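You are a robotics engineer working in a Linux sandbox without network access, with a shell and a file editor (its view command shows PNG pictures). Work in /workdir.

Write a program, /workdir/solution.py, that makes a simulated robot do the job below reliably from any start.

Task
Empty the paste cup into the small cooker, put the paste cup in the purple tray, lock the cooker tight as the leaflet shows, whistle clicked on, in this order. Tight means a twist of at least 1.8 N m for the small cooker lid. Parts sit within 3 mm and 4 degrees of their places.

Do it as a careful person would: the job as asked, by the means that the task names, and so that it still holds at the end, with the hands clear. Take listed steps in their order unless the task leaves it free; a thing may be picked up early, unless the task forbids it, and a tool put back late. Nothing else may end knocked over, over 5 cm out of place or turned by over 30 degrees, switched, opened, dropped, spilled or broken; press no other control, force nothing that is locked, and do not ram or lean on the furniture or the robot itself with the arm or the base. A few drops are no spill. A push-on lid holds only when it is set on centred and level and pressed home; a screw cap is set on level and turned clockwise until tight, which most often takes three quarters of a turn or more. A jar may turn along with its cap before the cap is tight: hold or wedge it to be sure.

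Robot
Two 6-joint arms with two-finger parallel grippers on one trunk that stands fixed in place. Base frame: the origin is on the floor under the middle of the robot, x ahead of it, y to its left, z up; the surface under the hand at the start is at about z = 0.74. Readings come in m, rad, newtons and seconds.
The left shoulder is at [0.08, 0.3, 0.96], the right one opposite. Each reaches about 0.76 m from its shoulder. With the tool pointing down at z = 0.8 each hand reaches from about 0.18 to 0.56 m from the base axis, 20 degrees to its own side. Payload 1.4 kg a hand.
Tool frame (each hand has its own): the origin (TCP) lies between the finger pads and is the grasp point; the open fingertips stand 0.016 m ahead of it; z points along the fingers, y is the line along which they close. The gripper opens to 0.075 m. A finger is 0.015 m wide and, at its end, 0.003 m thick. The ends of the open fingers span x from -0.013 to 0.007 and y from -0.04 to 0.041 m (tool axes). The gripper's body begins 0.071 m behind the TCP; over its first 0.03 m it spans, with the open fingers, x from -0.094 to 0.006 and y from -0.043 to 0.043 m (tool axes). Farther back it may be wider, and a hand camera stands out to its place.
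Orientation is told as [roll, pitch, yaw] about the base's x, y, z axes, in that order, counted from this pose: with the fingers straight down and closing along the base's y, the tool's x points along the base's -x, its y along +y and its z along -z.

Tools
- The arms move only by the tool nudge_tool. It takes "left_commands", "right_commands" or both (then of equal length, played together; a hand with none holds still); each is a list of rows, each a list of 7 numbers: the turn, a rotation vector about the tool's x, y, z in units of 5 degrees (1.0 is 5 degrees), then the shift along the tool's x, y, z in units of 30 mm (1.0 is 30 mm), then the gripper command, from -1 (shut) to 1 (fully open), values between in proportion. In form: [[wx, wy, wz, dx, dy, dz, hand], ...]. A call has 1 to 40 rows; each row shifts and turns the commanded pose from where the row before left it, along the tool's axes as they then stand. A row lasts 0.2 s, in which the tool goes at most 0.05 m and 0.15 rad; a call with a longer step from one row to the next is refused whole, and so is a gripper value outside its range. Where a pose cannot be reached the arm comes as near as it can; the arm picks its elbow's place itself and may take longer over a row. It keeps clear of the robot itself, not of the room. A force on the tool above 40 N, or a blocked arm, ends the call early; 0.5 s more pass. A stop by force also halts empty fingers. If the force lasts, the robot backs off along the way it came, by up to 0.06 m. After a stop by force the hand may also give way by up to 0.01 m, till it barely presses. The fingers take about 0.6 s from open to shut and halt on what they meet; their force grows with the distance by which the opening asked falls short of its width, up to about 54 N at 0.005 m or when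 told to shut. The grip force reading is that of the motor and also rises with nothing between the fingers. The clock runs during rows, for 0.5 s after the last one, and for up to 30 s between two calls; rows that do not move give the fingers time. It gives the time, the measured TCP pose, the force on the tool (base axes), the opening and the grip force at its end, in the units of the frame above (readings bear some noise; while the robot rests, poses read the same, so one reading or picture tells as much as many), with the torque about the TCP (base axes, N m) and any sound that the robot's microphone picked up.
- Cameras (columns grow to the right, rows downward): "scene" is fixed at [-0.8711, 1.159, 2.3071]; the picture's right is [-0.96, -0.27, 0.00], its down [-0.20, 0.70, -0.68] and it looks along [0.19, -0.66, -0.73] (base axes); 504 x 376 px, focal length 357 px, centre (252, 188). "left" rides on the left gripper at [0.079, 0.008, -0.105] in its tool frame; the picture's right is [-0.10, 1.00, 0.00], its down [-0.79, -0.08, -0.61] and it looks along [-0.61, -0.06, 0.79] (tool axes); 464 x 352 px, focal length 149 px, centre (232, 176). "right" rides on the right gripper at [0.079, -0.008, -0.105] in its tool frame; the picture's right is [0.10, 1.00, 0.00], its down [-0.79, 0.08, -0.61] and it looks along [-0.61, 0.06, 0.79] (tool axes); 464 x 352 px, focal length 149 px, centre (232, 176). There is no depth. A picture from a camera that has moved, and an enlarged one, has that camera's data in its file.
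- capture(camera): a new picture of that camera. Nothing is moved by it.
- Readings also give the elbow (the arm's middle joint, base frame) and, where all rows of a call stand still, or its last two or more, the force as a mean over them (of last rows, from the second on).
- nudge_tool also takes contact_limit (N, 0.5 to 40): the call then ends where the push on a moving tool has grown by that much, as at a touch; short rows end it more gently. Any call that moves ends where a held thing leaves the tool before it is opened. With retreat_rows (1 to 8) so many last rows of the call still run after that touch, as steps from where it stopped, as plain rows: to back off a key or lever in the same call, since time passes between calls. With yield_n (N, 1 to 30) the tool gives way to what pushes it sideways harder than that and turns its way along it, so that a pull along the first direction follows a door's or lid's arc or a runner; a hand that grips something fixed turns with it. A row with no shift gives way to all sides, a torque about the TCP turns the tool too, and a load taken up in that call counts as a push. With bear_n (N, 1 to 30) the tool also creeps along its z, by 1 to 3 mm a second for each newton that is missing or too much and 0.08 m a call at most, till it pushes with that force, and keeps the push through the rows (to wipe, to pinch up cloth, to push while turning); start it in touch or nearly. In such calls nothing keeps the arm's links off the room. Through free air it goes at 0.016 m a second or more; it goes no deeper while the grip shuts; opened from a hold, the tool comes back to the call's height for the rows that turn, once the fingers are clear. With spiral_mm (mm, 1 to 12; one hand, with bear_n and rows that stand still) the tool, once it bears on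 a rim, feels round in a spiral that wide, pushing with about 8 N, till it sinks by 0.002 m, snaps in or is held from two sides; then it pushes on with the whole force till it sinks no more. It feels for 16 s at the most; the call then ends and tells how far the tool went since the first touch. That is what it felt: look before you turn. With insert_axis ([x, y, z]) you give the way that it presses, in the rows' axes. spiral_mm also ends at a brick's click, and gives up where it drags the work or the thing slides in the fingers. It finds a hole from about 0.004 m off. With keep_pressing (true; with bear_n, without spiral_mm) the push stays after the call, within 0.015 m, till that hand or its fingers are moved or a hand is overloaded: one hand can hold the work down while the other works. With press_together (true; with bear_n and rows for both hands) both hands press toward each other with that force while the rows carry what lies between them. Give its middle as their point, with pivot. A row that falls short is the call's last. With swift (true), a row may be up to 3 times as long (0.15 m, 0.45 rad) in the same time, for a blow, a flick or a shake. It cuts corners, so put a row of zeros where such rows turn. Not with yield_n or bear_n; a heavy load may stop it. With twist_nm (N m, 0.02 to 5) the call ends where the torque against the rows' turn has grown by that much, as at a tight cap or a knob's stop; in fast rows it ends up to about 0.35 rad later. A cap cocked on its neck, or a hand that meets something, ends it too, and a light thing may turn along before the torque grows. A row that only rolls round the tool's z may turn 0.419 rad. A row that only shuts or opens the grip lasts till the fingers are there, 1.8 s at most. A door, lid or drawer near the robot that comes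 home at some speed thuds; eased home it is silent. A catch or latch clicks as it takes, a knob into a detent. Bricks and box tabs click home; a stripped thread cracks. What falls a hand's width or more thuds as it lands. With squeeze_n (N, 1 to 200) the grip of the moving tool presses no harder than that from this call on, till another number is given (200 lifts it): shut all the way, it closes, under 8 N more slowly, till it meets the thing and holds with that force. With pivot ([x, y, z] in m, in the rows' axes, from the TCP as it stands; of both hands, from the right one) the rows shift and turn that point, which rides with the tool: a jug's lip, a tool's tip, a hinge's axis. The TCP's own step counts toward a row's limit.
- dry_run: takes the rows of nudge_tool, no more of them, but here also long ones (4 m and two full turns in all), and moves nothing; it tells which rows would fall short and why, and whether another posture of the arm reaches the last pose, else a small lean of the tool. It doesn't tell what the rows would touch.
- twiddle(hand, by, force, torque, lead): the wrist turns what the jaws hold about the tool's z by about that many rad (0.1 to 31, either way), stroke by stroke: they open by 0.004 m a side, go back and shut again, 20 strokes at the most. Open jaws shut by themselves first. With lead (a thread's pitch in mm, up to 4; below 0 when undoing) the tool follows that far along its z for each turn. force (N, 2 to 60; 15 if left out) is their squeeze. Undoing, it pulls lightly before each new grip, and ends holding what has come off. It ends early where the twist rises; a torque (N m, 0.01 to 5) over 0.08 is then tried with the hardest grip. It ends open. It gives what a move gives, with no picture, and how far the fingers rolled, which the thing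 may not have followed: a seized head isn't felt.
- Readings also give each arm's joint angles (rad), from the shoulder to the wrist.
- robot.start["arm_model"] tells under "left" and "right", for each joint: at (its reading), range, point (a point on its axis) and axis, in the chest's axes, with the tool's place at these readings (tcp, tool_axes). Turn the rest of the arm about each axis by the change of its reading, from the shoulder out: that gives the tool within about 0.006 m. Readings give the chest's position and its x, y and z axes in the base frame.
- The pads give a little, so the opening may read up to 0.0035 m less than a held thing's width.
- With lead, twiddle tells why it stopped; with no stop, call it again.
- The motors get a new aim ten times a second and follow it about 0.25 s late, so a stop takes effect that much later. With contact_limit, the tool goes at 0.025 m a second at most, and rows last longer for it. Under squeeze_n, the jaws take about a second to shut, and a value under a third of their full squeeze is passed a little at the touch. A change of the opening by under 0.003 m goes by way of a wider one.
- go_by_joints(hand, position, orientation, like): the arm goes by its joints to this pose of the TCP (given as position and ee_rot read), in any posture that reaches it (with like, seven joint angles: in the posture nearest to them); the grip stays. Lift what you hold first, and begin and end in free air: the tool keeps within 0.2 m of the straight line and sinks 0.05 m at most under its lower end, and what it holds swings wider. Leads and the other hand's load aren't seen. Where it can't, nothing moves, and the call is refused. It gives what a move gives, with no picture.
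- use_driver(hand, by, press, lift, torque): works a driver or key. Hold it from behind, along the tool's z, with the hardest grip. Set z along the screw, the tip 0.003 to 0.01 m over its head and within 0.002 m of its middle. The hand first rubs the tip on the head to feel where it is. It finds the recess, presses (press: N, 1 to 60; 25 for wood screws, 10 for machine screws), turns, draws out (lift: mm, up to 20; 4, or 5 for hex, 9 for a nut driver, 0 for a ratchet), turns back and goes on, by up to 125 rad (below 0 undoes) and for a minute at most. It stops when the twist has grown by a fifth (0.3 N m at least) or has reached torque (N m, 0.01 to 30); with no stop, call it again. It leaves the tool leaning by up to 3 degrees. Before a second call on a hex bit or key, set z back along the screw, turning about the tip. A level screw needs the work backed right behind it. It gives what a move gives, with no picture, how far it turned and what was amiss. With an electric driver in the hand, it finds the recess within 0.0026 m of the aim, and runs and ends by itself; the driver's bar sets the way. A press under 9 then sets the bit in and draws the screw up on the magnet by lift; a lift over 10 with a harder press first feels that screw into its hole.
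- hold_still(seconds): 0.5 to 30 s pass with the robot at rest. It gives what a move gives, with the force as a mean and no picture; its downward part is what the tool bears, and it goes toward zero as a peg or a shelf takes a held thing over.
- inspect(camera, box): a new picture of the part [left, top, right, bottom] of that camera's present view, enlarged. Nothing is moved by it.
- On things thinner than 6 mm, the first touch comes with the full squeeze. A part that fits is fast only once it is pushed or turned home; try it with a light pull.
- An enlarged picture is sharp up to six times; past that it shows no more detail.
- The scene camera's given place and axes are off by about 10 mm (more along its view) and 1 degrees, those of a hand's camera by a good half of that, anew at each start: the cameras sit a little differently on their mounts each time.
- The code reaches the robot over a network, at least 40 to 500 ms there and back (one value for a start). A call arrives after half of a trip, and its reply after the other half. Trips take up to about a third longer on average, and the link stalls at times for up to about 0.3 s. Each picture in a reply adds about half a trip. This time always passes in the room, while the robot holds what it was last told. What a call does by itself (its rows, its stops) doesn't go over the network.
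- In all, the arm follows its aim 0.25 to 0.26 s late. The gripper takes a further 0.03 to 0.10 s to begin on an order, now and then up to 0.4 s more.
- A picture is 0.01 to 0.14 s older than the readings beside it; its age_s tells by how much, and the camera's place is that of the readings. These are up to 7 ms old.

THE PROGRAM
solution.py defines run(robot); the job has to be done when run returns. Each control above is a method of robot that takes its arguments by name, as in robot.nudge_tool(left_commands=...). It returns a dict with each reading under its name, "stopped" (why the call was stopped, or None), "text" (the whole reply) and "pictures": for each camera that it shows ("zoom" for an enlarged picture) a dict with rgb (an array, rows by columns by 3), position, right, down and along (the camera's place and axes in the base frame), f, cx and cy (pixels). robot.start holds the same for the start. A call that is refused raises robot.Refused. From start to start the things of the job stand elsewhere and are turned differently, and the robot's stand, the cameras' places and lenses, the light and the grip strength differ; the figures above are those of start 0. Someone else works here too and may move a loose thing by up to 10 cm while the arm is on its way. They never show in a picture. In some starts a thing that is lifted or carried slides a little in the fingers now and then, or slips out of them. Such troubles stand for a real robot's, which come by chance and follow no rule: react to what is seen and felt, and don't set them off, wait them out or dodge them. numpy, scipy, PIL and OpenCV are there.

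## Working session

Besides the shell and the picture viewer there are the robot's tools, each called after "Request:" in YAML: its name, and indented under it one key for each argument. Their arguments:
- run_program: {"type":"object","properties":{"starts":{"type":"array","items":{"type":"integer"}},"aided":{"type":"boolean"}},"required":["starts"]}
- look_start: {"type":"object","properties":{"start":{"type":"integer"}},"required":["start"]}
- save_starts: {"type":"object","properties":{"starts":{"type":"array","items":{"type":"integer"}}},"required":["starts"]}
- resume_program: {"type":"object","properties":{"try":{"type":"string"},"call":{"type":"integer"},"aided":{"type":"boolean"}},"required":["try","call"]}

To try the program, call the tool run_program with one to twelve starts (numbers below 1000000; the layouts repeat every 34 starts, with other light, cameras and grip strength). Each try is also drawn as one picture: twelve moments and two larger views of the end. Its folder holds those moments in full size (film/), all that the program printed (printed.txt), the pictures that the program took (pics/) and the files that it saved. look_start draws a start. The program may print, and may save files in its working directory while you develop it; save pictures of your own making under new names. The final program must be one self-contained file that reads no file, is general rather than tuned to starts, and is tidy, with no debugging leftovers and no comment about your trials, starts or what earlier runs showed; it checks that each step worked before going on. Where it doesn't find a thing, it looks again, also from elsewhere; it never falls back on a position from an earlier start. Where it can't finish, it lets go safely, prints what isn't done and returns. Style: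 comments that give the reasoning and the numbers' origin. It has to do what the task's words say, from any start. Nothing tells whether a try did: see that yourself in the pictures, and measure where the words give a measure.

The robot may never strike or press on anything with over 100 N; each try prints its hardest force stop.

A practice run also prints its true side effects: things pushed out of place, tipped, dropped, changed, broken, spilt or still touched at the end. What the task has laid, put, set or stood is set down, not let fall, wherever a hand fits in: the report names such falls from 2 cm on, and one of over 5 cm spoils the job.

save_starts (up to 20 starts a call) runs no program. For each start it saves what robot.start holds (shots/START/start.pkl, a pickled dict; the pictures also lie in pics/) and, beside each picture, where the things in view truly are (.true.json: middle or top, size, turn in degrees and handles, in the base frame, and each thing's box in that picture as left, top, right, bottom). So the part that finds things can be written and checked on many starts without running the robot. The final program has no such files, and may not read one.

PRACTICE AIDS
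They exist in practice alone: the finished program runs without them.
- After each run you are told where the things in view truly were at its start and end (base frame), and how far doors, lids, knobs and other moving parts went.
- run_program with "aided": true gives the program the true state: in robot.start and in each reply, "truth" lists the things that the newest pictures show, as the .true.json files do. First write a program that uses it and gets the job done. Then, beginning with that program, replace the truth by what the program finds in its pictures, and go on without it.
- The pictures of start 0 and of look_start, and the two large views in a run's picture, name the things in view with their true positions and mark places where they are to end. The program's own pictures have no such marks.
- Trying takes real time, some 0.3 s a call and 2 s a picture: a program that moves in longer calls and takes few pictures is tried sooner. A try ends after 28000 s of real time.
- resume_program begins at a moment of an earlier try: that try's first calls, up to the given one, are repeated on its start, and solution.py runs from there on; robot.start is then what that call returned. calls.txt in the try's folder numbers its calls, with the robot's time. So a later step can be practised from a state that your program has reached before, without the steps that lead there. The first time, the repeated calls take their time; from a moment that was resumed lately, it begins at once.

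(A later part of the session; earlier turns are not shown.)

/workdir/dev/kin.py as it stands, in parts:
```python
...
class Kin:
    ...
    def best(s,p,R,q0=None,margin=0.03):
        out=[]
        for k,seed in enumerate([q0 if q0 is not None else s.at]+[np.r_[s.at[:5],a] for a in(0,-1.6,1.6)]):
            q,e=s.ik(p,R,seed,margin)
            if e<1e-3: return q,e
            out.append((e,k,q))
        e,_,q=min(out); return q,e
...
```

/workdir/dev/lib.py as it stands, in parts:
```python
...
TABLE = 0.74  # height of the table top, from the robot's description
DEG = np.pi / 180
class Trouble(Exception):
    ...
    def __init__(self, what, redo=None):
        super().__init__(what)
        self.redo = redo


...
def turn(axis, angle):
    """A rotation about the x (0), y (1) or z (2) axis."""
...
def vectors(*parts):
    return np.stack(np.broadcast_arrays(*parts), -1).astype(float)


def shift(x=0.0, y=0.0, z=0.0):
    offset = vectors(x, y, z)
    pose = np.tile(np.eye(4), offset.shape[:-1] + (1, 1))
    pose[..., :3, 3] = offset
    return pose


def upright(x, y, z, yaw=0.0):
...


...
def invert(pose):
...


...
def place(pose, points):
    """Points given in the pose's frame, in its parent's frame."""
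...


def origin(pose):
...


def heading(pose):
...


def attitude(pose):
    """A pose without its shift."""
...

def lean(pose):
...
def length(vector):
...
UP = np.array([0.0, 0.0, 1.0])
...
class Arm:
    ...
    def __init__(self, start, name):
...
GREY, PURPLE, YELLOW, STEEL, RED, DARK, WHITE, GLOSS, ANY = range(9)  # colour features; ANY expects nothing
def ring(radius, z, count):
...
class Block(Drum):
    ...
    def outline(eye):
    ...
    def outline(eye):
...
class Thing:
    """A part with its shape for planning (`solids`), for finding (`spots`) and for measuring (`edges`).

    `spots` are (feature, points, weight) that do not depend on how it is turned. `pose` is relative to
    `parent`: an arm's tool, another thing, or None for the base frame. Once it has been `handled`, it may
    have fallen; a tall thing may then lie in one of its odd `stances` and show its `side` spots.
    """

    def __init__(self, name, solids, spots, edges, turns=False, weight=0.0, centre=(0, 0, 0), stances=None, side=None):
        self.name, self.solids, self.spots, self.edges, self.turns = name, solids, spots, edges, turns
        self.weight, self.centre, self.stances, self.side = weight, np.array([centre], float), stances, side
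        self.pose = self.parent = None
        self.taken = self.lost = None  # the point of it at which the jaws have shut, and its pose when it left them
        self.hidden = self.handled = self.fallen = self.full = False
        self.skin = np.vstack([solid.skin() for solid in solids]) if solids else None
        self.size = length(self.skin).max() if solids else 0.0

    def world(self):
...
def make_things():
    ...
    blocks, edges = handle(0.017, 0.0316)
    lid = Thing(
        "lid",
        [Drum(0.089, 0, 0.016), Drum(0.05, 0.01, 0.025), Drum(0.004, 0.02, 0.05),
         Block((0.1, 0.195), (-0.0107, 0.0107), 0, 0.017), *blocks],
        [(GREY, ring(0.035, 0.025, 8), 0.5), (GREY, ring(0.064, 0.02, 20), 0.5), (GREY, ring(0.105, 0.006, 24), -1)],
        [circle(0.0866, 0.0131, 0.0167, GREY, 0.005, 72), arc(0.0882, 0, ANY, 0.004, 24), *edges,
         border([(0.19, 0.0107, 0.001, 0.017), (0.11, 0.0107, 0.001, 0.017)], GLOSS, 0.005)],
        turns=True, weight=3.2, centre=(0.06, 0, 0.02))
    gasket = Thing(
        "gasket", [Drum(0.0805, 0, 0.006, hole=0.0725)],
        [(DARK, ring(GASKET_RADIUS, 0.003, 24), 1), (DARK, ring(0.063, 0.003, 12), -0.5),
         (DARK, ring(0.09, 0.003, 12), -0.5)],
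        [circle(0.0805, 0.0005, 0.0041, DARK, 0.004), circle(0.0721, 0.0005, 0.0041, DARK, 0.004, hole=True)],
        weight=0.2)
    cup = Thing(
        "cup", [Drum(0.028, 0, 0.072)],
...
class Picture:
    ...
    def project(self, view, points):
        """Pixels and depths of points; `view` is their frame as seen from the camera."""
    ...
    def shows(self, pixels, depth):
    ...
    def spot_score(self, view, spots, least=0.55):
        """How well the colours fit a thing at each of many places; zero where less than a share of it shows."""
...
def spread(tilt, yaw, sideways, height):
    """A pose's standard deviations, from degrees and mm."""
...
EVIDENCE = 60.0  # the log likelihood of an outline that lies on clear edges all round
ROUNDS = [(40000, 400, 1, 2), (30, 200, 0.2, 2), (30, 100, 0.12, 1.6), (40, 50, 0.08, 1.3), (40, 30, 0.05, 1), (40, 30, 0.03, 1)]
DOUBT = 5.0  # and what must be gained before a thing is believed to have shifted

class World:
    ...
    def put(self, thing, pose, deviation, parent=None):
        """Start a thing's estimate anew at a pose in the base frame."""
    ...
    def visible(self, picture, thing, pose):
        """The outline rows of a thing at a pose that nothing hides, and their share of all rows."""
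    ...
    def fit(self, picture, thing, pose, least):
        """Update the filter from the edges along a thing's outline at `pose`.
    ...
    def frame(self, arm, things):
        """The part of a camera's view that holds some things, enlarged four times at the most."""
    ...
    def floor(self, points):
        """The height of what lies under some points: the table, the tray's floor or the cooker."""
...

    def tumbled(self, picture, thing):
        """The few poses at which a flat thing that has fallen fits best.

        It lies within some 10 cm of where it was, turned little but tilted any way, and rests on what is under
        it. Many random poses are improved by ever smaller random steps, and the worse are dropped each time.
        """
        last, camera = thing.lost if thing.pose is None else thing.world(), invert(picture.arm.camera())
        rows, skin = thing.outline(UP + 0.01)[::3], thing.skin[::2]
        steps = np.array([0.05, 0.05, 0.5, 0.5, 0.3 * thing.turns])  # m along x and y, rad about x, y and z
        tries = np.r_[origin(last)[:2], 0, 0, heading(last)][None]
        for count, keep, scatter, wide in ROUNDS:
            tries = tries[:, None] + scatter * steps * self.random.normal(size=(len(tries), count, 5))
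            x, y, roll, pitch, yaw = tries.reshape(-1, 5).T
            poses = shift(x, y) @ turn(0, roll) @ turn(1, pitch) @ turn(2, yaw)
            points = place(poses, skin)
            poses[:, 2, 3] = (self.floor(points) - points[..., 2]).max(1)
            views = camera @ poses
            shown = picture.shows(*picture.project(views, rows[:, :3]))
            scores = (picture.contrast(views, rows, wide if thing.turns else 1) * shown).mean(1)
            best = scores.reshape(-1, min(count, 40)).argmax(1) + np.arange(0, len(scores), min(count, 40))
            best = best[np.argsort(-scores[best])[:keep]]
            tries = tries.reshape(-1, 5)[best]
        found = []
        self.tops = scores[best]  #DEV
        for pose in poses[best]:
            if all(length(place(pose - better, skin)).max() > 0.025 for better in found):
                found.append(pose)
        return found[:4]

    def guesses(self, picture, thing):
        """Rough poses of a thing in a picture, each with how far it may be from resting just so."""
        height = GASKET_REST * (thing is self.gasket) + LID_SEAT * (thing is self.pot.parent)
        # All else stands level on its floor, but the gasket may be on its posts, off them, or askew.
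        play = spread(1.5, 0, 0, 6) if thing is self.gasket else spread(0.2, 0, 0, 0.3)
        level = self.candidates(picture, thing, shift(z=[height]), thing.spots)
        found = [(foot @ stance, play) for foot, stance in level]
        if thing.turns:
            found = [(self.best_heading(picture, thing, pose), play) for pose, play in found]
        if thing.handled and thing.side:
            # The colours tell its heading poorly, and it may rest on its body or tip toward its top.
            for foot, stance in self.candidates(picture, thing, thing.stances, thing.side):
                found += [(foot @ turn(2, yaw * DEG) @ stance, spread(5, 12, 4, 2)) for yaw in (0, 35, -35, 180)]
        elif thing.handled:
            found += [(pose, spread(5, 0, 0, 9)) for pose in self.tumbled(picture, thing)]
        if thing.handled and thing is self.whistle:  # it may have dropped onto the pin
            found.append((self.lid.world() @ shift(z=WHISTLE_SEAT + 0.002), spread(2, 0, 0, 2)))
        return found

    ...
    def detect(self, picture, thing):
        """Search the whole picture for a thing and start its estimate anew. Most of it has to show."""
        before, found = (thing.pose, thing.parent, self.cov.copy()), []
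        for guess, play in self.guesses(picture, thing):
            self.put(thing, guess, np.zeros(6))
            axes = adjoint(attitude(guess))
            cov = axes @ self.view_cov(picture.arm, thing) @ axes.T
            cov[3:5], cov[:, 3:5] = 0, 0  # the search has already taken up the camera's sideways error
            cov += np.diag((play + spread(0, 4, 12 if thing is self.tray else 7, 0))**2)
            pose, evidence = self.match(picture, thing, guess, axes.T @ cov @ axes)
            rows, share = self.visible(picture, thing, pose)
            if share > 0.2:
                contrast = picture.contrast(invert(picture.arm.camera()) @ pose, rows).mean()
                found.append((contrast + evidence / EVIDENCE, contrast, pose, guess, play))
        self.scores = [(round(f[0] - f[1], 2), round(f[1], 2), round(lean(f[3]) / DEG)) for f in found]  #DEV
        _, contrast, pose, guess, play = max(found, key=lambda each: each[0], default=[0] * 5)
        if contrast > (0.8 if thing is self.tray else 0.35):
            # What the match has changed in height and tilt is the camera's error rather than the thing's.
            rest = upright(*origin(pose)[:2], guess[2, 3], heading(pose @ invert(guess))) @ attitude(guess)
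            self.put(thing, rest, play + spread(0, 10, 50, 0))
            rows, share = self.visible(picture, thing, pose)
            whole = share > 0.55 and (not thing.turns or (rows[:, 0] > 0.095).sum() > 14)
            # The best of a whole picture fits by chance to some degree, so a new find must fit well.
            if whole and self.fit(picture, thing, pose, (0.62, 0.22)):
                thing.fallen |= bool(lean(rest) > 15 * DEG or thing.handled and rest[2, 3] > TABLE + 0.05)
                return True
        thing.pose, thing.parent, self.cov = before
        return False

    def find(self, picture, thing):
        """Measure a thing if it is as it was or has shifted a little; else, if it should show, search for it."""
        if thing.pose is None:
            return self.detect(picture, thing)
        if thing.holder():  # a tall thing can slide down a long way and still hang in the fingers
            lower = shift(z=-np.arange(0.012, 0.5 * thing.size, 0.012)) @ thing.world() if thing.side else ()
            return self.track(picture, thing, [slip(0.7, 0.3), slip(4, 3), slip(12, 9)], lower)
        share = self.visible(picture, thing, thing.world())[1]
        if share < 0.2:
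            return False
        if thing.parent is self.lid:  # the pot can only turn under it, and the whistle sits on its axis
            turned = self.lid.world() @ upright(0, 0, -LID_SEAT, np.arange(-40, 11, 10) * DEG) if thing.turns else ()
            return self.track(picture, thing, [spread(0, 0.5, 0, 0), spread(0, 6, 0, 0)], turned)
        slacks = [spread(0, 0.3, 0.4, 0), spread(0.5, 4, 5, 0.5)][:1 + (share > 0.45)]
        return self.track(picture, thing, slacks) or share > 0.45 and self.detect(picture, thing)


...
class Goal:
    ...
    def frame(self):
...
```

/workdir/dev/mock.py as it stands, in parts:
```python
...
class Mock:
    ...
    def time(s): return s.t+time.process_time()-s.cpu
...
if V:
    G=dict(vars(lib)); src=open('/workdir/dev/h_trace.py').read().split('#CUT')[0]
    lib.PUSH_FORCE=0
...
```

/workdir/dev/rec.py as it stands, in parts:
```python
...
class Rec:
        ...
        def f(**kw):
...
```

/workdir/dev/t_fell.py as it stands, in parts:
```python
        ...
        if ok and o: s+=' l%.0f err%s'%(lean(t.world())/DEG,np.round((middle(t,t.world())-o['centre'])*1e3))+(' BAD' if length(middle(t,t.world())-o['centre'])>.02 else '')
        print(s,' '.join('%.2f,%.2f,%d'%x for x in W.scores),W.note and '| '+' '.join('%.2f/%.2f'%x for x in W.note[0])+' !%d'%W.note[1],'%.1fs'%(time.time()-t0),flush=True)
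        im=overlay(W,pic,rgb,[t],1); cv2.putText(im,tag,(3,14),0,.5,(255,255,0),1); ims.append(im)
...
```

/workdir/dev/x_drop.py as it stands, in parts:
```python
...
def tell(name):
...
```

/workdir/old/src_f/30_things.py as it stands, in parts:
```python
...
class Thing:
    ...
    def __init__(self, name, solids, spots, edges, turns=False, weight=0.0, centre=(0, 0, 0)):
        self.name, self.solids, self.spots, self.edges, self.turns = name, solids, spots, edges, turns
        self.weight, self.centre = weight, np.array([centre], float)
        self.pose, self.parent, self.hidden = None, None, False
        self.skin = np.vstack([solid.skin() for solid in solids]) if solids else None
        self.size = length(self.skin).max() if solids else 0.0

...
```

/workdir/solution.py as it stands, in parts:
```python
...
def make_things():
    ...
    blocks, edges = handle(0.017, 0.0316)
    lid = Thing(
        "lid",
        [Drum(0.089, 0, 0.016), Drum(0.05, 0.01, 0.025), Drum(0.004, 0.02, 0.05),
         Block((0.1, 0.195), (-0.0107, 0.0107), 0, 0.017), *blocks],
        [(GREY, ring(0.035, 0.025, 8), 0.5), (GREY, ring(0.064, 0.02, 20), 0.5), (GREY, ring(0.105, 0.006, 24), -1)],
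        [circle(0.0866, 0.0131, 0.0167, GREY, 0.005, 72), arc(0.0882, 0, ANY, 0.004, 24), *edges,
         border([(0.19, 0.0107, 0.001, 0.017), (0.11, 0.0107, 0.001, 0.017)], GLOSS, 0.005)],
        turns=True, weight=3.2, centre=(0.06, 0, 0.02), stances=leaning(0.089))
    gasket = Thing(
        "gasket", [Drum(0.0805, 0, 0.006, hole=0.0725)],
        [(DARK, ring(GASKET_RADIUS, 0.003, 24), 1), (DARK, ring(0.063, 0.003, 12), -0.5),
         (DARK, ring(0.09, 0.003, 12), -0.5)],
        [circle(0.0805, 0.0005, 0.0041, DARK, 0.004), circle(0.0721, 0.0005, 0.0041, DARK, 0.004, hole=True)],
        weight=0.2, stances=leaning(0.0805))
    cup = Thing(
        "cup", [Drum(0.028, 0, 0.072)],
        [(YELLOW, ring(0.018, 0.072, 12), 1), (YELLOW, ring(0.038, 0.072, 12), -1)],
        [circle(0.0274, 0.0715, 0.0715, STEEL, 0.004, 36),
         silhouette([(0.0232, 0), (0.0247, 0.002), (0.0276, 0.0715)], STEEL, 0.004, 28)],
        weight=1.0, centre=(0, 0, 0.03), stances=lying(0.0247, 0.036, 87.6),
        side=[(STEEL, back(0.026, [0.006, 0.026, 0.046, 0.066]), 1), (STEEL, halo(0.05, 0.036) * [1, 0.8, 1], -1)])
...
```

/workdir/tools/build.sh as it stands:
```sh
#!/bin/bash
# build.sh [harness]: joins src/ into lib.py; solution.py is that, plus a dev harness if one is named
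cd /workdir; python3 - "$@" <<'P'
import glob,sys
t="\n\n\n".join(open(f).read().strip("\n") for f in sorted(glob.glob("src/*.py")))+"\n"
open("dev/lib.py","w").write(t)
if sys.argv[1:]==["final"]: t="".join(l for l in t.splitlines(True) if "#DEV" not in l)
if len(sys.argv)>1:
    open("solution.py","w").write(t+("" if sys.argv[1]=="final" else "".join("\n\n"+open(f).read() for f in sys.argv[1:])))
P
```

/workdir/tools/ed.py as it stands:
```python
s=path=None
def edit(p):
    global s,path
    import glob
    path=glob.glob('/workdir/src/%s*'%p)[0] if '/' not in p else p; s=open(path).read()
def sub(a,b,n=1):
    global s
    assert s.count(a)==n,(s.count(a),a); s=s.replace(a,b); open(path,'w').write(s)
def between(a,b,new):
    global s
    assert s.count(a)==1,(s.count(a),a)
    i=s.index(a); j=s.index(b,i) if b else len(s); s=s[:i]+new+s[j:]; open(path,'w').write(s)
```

```bash
cd /workdir; PYTHONPATH=tools python3 - <<'P'
from ed import *
edit('30')
sub('''    `parent`: an arm's tool, another thing, or None for the base frame. Once it has been `handled`, it may
    have fallen; a tall thing may then lie in one of its odd `stances` and show its `side` spots.
''','''    `parent`: an arm's tool, another thing, or None for the base frame. Once it has been `handled`, it may
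    have fallen. A tall thing may then lie in one of its odd `stances` and show its `side` spots; a flat one
    may lean any way, which only its `marks` tell.
''')
sub('''    def __init__(self, name, solids, spots, edges, turns=False, weight=0.0, centre=(0, 0, 0), stances=None, side=None):
''','''    def __init__(self, name, solids, spots, edges, turns=False, weight=0.0, centre=(0, 0, 0), stances=None, side=None,
                 marks=()):
''')
sub('''        self.weight, self.centre, self.stances, self.side = weight, np.array([centre], float), stances, side
''','''        self.weight, self.centre = weight, np.array([centre], float)
        self.stances, self.side, self.marks = stances, side, marks
''')
sub('''        turns=True, weight=3.2, centre=(0.06, 0, 0.02))''','''        turns=True, weight=3.2, centre=(0.06, 0, 0.02),
        # Leaning, it mirrors the table. There remain the white arrow, the dark handle, and the brass valve on grey.
        marks=[(WHITE, vectors(0.1, [-0.008, 0, 0.008], 0.0316), 0.3),
               (WHITE, vectors([0.082, 0.118] * 3, np.repeat([-0.008, 0, 0.008], 2), 0.0316), -0.3),
               (DARK, vectors(np.linspace(0.125, 0.205, 6), 0, 0.028), 0.2), (GREY, vectors([-0.035], 0, 0.028), -0.15),
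               (GREY, np.vstack([ring(0.02, 0.025, 4), ring(0.055, 0.022, 10)]), 0.3)])''')
edit('40')
between('''    def tumbled(self''','''    def guesses(self''','''    def tumbled(self, picture, thing):
        """The few poses at which a flat thing that has fallen fits best.

        It lies within some 10 cm of where it was, turned little but tilted any way, and rests on what is under
        it. Random poses are improved by ever smaller random steps, and the worse of them are dropped each time.
        """
        last, camera = thing.lost if thing.pose is None else thing.world(), invert(picture.arm.camera())
        rows, skin = thing.outline(UP + 0.01)[::4], thing.skin[::2]
        steps = np.array([0.05, 0.05, 0.5, 0.5, 0.3 * thing.turns])  # m along x and y, rad about x, y and z
        tries = np.tile([*origin(last)[:2], 0, 0, heading(last)], (1500, 1))
        for scatter, keep in zip((1, 0.25, 0.15, 0.1, 0.06, 0.04, 0.02), (250, 120, 60, 40, 20, 20, 20)):
            tries = tries[:, None] + scatter * steps * np.insert(self.random.normal(size=(len(tries), 29, 5)), 0, 0, 1)
            x, y, roll, pitch, yaw = np.moveaxis(tries, -1, 0)
            poses = shift(x, y) @ turn(0, roll) @ turn(1, pitch) @ turn(2, yaw)
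            points = place(poses, skin)
            poses[..., 2, 3] = (self.floor(points) - points[..., 2]).max(-1)
            # With marks to go by, a faint edge counts as much as a clear one, and at first from farther off.
            views, wide, most = camera @ poses, *((min(1 + 4 * scatter, 2), 0.4) if thing.marks else (1, 1.25))
            edges = np.clip(picture.contrast(views, rows, wide), 0, most)
            scores = (edges * picture.shows(*picture.project(views, rows[:, :3]))).mean(-1)
            scores += picture.spot_score(views, thing.marks)
            kept = np.argsort(-scores.max(1))[:keep]
            tries, poses = (each[kept, scores[kept].argmax(1)] for each in (tries, poses))
        found = []
        self.top = scores.max()  #DEV
        for pose in poses:
            if all(length(place(pose - better, thing.skin * thing.turns)).max() > 0.015 for better in found):
                found.append(pose)
        return found[:4]

''')
sub('''ROUNDS = [(40000, 400, 1, 2), (30, 200, 0.2, 2), (30, 100, 0.12, 1.6), (40, 50, 0.08, 1.3), (40, 30, 0.05, 1), (40, 30, 0.03, 1)]
''','')
between('''            if share > 0.2:
                contrast = picture.contrast(invert''','''    def find(self''','''            if share > 0.2:
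                view = invert(picture.arm.camera()) @ pose
                contrast = picture.contrast(view, rows).mean()
                marks = picture.spot_score(view, thing.marks) * thing.handled
                found.append((contrast + evidence / EVIDENCE + 2 * marks, contrast, marks, pose, guess, play))
        self.scores = [(f[0] - f[1] - 2 * f[2], f[1], f[2], round(lean(f[4]) / DEG)) for f in sorted(found, key=lambda f: -f[0])[:3]]  #DEV
        _, contrast, marks, pose, guess, play = max(found, key=lambda each: each[0], default=[0] * 6)
        if contrast > (0.8 if thing is self.tray else 0.35) or marks > 0.45:
            # What the match has changed in height and tilt is the camera's error rather than the thing's.
            rest = upright(*origin(pose)[:2], guess[2, 3], heading(pose @ invert(guess))) @ attitude(guess)
            self.put(thing, rest, play + spread(0, 10, 50, 0))
            rows, share = self.visible(picture, thing, pose)
            whole = share > 0.55 and (not thing.turns or (rows[:, 0] > 0.095).sum() > 14)
            # The best of a whole picture fits by chance to some degree, so a new find must fit well or show its marks.
            if whole and self.fit(picture, thing, pose, (0.42, 0.08) if marks > 0.45 else (0.62, 0.22)):
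                thing.fallen |= bool(lean(rest) > 15 * DEG or thing.handled and rest[2, 3] > TABLE + 0.05)
                return True
        thing.pose, thing.parent, self.cov = before
        return False

''')
edit('/workdir/dev/t_fell.py')
sub("'%.2f,%.2f,%d'%x for x in W.scores)","'%.2f,%.2f,%.2f,%d'%x for x in W.scores),'top %.2f'%W.top")
edit('/workdir/dev/h_trace.py')
sub("'%.2f,%.2f,%d'%x","'%.2f,%.2f,%.2f,%d'%x")
P
tools/build.sh; export OMP_NUM_THREADS=1; python3 dev/t_fell.py '042*' gasket 5 > tmp/a.txt & python3 dev/t_fell.py '042*' lid 5; wait; cat tmp/a.txt
```

```text
042_0 lid 68r + true tilt 45 l44 err[ 1. -3. -0.] 0.47,0.49,0.69,49 0.45,0.49,0.69,51 0.43,0.48,0.69,43 top 0.88 | 0.87/0.26 0.94/0.90 !2 5.6s
042_0 lid 70r - true tilt 45 0.22,0.28,0.54,43 0.21,0.24,0.50,44 0.14,0.24,0.53,48 top 0.82 | 0.54/0.31 0.32/0.18 !0 5.4s
042_0 lid 72r - true tilt 45 0.20,0.28,0.51,51 0.13,0.21,0.19,0 0.10,0.15,0.22,0 top 0.76 | 0.27/0.17 0.84/0.51 !1 5.3s
042_0 lid 74r + true tilt 45 l44 err[-0. -1.  1.] 0.47,0.48,0.69,42 0.47,0.48,0.69,48 0.41,0.48,0.69,56 top 0.90 | 0.90/0.30 0.98/0.84 !1 6.0s
042_0 lid 76r + true tilt 45 l61 err[-5.  1. 15.] 0.28,0.27,0.66,63 0.30,0.32,0.52,33 0.22,0.30,0.47,53 top 0.85 | 0.54/0.16 0.57/0.44 !1 5.2s
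042_10 lid 71r + true tilt 0 l0 err[ 6. -1. -0.] 0.66,0.78,0.65,0 0.21,0.41,0.30,90 0.17,0.37,0.14,35 top 0.68 | 0.93/0.96 0.86/0.54 !0 5.1s
042_10 lid 73r + true tilt 0 l0 err[ 5. -1.  0.] 0.69,0.72,0.66,0 0.13,0.26,0.27,53 0.13,0.33,0.18,73 top 0.60 | 0.98/0.88 0.86/0.52 !0 4.9s
042_10 lid 75r + true tilt 0 l0 err[ 4. -1.  0.] 0.67,0.69,0.56,0 0.18,0.43,0.35,114 0.12,0.14,0.40,85 top 0.63 | 1.00/0.78 0.84/0.56 !2 5.1s
042_30 lid 72r + true tilt 0 l0 err[ 3.  1. -1.] 0.67,0.86,0.59,7 0.67,0.86,0.59,5 0.63,0.86,0.59,8 top 1.04 | 1.00/1.07 0.90/0.63 !2 5.3s
042_30 lid 74r + true tilt 0 l1 err[4. 1. 3.] 0.60,0.79,0.54,1 0.60,0.79,0.54,4 0.38,0.71,0.43,0 top 1.01 | 0.96/0.60 0.86/1.03 !1 5.3s
042_30 lid 76r - true tilt 0 0.05,0.06,0.46,82 0.09,0.07,0.43,84 0.13,0.32,0.28,40 top 0.75 | 0.22/0.09 0.11/0.01 !1 5.6s
042_30 lid 78r + true tilt 0 l12 err[ -4.  -6. -17.] 0.35,0.81,0.65,20 0.18,0.41,0.61,50 0.64,0.91,0.00,8 top 0.94 | 0.66/0.83 0.48/0.72 !12 5.4s
042_30 lid 80r - true tilt 0 0.41,0.60,0.24,0 0.19,0.33,0.43,71 0.33,0.44,0.23,7 top 0.75 None 5.3s
042_31 lid 75r - true tilt 52 0.25,0.68,0.31,50 0.13,0.29,0.44,0 0.19,0.55,0.00,62 top 0.72 | 0.26/0.33 0.53/1.09 !9 5.4s
042_31 lid 77r - true tilt 52 0.19,0.50,0.40,89 0.16,0.38,0.36,68 0.19,0.38,0.33,71 top 0.73 | 0.31/0.33 0.41/0.72 !2 5.4s
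042_31 lid 79r + true tilt 52 l44 err[1. 4. 1.] 0.40,0.68,0.62,43 0.42,0.55,0.66,58 0.37,0.63,0.58,41 top 0.85 | 0.52/0.48 0.70/0.86 !4 5.6s
042_31 lid 81r - true tilt 52 0.15,0.23,0.48,31 0.13,0.24,0.34,28 0.12,0.21,0.36,25 top 0.70 | 0.34/0.20 0.43/0.25 !0 5.1s
042_31 lid 83r + true tilt 52 l50 err[1. 1. 3.] 0.50,0.52,0.70,51 0.49,0.52,0.70,46 0.47,0.53,0.70,59 top 0.96 | 0.80/0.44 0.76/0.60 !0 5.4s
042_32 lid 73r + true tilt 13 l13 err[-1. -1.  0.] 0.77,0.92,0.62,13 0.74,0.92,0.62,13 0.42,0.68,0.60,11 top 1.05 | 0.95/0.82 0.95/1.08 !0 5.2s
042_32 lid 75r - true tilt 13 0.58,0.61,0.29,0 0.47,0.69,0.00,17 0.13,0.27,0.36,30 top 0.72 None 5.1s
042_32 lid 77r + true tilt 13 l13 err[ 0.  1. -0.] 0.69,0.95,0.51,15 0.66,0.95,0.51,16 0.55,0.94,0.56,10 top 1.06 | 0.84/0.88 0.96/1.16 !1 5.5s
042_32 lid 79l - true tilt 13 0.27,0.38,0.40,60 0.30,0.50,0.20,0 0.25,0.30,0.21,67 top 0.65 None 5.2s
042_32 lid 81r + true tilt 13 l13 err[ 3.  2. -2.] 0.69,0.74,0.25,14 0.53,0.61,0.12,0 0.50,0.30,0.17,0 top 0.79 | 0.88/0.68 0.97/0.89 !1 5.1s
042_33 lid 76l - true tilt 46 0.11,0.22,0.42,26 0.16,0.30,0.28,11 0.19,0.12,0.33,40 top 0.76 None 5.3s
042_33 lid 78l - true tilt 46 0.24,0.41,0.47,15 0.18,0.25,0.47,42 0.18,0.30,0.41,43 top 0.72 | 0.40/0.14 0.57/0.74 !3 5.2s
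042_33 lid 80r + true tilt 46 l36 err[-6.  5. 12.] 0.28,0.52,0.59,32 0.28,0.47,0.58,36 0.23,0.46,0.49,46 top 0.91 | 0.53/0.34 0.51/0.68 !3 5.4s
042_33 lid 82l - true tilt 46 0.11,0.20,0.58,11 0.11,0.13,0.38,27 0.12,0.24,0.10,20 top 0.75 | 0.29/0.11 0.38/0.34 !0 5.2s
042_33 lid 84r + true tilt 46 l46 err[ 1.  2. -1.] 0.45,0.53,0.75,49 0.37,0.52,0.75,36 0.29,0.51,0.75,25 top 1.04 | 0.82/0.44 0.64/0.71 !1 5.5s
042_4 lid 72r - true tilt 49 0.18,0.39,0.35,60 0.19,0.30,0.25,23 0.12,0.39,0.19,35 top 0.73 | 0.37/0.36 0.59/0.44 !0 5.2s
042_4 lid 74r - true tilt 49 0.14,0.20,0.40,44 0.13,0.24,0.26,34 0.17,0.40,0.16,27 top 0.76 None 5.3s
042_4 lid 76r + true tilt 49 l47 err[ 2. -1.  6.] 0.45,0.75,0.73,39 0.37,0.78,0.60,34 0.31,0.55,0.73,66 top 0.90 | 0.68/0.66 0.82/0.80 !5 5.6s
042_4 lid 78r + true tilt 49 l49 err[0. 0. 0.] 0.54,0.55,0.66,52 0.39,0.55,0.67,56 0.19,0.42,0.57,52 top 0.84 | 0.90/0.41 0.84/0.79 !1 4.8s
042_4 lid 80r + true tilt 49 l40 err[-3. -4. 14.] 0.42,0.49,0.73,41 0.34,0.57,0.72,39 0.36,0.55,0.71,50 top 1.03 | 0.71/0.49 0.68/0.50 !1 5.4s
042_7 lid 83r - true tilt 31 0.22,0.60,0.44,55 0.19,0.53,0.44,46 0.19,0.52,0.43,24 top 0.94 | 0.36/0.27 0.56/0.99 !4 5.4s
042_7 lid 86l + true tilt 31 l31 err[-0.  2. -3.] 0.56,0.53,0.80,35 0.55,0.53,0.80,33 0.42,0.53,0.80,40 top 1.01 | 0.88/0.51 0.93/0.56 !2 5.5s
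042_7 lid 89r - true tilt 31 0.67,0.66,0.78,36 0.61,0.64,0.78,24 0.61,0.64,0.78,37 top 1.02 None 5.1s
042_7 lid 91l - true tilt 31 0.16,0.23,0.56,14 0.16,0.24,0.45,17 0.13,0.26,0.29,27 top 0.90 | 0.39/0.27 0.44/0.12 !0 5.1s
042_7 lid 93r + true tilt 31 l35 err[-1.  1.  2.] 0.56,0.54,0.65,33 0.54,0.54,0.65,33 0.50,0.52,0.65,27 top 0.97 | 0.79/0.53 1.00/0.54 !0 5.3s
042_0 gas 24r + true tilt 65 l65 err[ 3. -1.  0.] 0.83,0.95,0.00,66 0.79,0.95,0.00,62 0.38,0.56,0.00,58 top 0.75 | 0.96/0.95 !0 3.0s
042_0 gas 26r + true tilt 65 l65 err[ 3. -1. -1.] 0.80,0.85,0.00,64 0.28,0.43,0.00,0 0.23,0.36,0.00,38 top 0.57 | 0.99/0.88 !0 2.5s
042_0 gas 28r - true tilt 65 0.24,0.40,0.00,36 0.23,0.38,0.00,38 0.20,0.37,0.00,46 top 0.42 | 0.49/0.41 !0 2.6s
042_0 gas 30r - true tilt 65 0.22,0.32,0.00,56 0.21,0.31,0.00,61 0.16,0.24,0.00,75 top 0.37 None 2.4s
042_0 gas 32r + true tilt 65 l42 err[-70. -28.  36.] BAD 0.49,0.50,0.00,40 0.45,0.49,0.00,39 0.32,0.28,0.00,9 top 0.37 | 0.69/0.50 !1 2.4s
042_10 gas 22l + true tilt 176 l3 err[ 1.  0. -0.] 0.82,0.84,0.00,0 0.35,0.50,0.00,21 0.32,0.45,0.00,29 top 0.44 | 0.92/0.84 !6 2.6s
042_10 gas 24l + true tilt 176 l4 err[ 1. -0.  1.] 0.88,0.78,0.00,0 0.82,0.75,0.00,9 0.68,0.65,0.00,17 top 0.53 | 0.99/0.78 !8 2.7s
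042_10 gas 27r - true tilt 176 0.19,0.38,0.00,45 0.23,0.30,0.00,28 0.18,0.25,0.00,58 top 0.40 | 0.46/0.33 !0 2.4s
042_10 gas 29l + true tilt 176 l3 err[-1.  2.  0.] 0.87,0.83,0.00,0 0.86,0.81,0.00,9 0.54,0.82,0.00,19 top 0.70 | 0.98/0.83 !5 2.4s
042_10 gas 31l + true tilt 176 l1 err[-1.  3. -0.] 0.91,0.83,0.00,0 0.88,0.83,0.00,13 0.70,0.84,0.00,27 top 0.64 | 0.99/0.83 !2 2.5s
042_30 gas 25r + true tilt 0 l1 err[ 3.  2. -0.] 0.82,0.89,0.00,0 top 0.82 | 0.95/0.89 !0 2.3s
042_30 gas 27r + true tilt 0 l1 err[ 3.  2. -1.] 0.80,0.88,0.00,0 top 0.80 | 0.98/0.88 !0 2.2s
042_30 gas 29r + true tilt 0 l1 err[ 2.  2. -0.] 0.81,0.80,0.00,1 top 0.67 | 0.99/0.80 !0 2.3s
042_30 gas 31r + true tilt 0 l2 err[ 1.  2. -1.] 0.81,0.86,0.00,1 0.74,0.86,0.00,9 0.11,0.15,0.00,0 top 0.59 | 0.98/0.86 !1 2.4s
042_30 gas 33r + true tilt 0 l0 err[ 5.  3. -2.] 0.70,0.65,0.00,2 top 0.64 | 0.98/0.66 !1 2.1s
042_31 gas 22r - true tilt 57 0.29,0.29,0.00,0 0.21,0.32,0.00,49 0.18,0.31,0.00,61 top 0.48 None 2.6s
042_31 gas 24r - true tilt 57 0.24,0.34,0.00,74 0.22,0.35,0.00,29 0.18,0.25,0.00,14 top 0.38 None 2.3s
042_31 gas 26r - true tilt 57 0.21,0.39,0.00,0 0.20,0.37,0.00,40 0.20,0.31,0.00,67 top 0.41 None 2.7s
042_31 gas 28r - true tilt 57 0.20,0.42,0.00,33 0.15,0.26,0.00,45 0.15,0.23,0.00,26 top 0.44 | 0.42/0.42 !1 2.6s
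042_31 gas 30r - true tilt 57 0.27,0.25,0.00,32 0.25,0.26,0.00,32 0.20,0.23,0.00,12 top 0.28 None 2.4s
042_32 gas 23r + true tilt 5 l5 err[ 1. -1.  1.] 0.85,0.86,0.00,2 0.05,0.04,0.00,0 top 0.84 | 1.00/0.86 !1 2.5s
042_32 gas 25r + true tilt 5 l5 err[0. 1. 1.] 0.85,0.70,0.00,3 top 0.61 | 0.96/0.69 !0 2.2s
042_32 gas 27r + true tilt 5 l5 err[1. 1. 0.] 0.80,0.71,0.00,4 top 0.72 | 0.92/0.71 !0 2.2s
042_32 gas 29l - true tilt 5 0.79,0.56,0.00,5 0.35,0.48,0.00,0 top 0.33 None 2.1s
042_32 gas 31r + true tilt 5 l5 err[ 3.  0. -2.] 0.72,0.58,0.00,5 top 0.53 | 0.89/0.59 !1 2.3s
042_33 gas 23l + true tilt 1 l1 err[ 3. -1.  1.] 0.76,0.92,0.00,1 0.09,0.13,0.00,0 top 0.79 | 0.98/0.92 !0 2.4s
042_33 gas 25l + true tilt 1 l1 err[3. 1. 1.] 0.81,0.76,0.00,1 top 0.65 | 0.98/0.75 !0 2.2s
042_33 gas 28r - true tilt 1 0.82,0.73,0.00,2 0.15,0.19,0.00,0 top 0.40 None 2.1s
042_33 gas 30l - true tilt 1 0.86,0.78,0.00,5 top 0.43 None 2.2s
042_33 gas 32r + true tilt 1 l1 err[ 2.  1. -1.] 0.76,0.68,0.00,1 top 0.62 | 0.93/0.69 !0 2.1s
042_4 gas 25r + true tilt 3 l3 err[ 1. -0.  1.] 0.77,0.90,0.00,3 top 0.85 | 0.95/0.90 !0 2.3s
042_4 gas 27r + true tilt 3 l3 err[ 1. -1.  1.] 0.80,0.77,0.00,2 0.10,0.11,0.00,0 0.07,0.10,0.00,0 top 0.67 | 0.98/0.77 !0 2.3s
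042_4 gas 29r + true tilt 3 l3 err[ 1. -1.  1.] 0.78,0.83,0.00,1 0.24,0.28,0.00,0 top 0.82 | 0.94/0.83 !0 2.3s
042_4 gas 31r + true tilt 3 l2 err[ 1. -1.  1.] 0.78,0.82,0.00,0 top 0.78 | 0.98/0.82 !0 2.3s
042_4 gas 33r + true tilt 3 l4 err[ 2.  0. -2.] 0.82,0.68,0.00,3 top 0.62 | 1.00/0.68 !1 1.9s
042_7 gas 31r + true tilt 1 l0 err[-1.  3. -1.] 0.78,0.74,0.00,5 top 0.52 | 0.97/0.74 !2 2.2s
042_7 gas 34l - true tilt 1 0.73,0.82,0.00,9 top 0.45 None 2.0s
042_7 gas 37r + true tilt 1 l1 err[-1.  4.  0.] 0.88,0.81,0.00,0 top 0.71 | 1.00/0.81 !0 2.1s
042_7 gas 39r - true tilt 1 0.86,0.57,0.00,5 0.21,0.24,0.00,0 top 0.38 None 2.2s
042_7 gas 41r + true tilt 1 l1 err[-1.  4. -2.] 0.77,0.77,0.00,1 top 0.66 | 0.99/0.77 !0 2.1s
```

```bash
cd /workdir; wc -l src/*.py; cat tools/build.sh; ls runs | tail -5
```

```text
    24 src/00_head.py
    89 src/10_geometry.py
   254 src/20_arm.py
   330 src/30_things.py
   493 src/40_vision.py
   366 src/50_plan.py
   354 src/60_hands.py
   295 src/70_job.py
  2205 total
#!/bin/bash
# build.sh [harness]: joins src/ into lib.py; solution.py is that, plus a dev harness if one is named
cd /workdir; python3 - "$@" <<'P'
import glob,sys
t="\n\n\n".join(open(f).read().strip("\n") for f in sorted(glob.glob("src/*.py")))+"\n"
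open("dev/lib.py","w").write(t)
if sys.argv[1:]==["final"]: t="".join(l for l in t.splitlines(True) if "#DEV" not in l)
if len(sys.argv)>1:
    open("solution.py","w").write(t+("" if sys.argv[1]=="final" else "".join("\n\n"+open(f).read() for f in sys.argv[1:])))
P
042_start31
042_start32
042_start33
042_start4
042_start7
```

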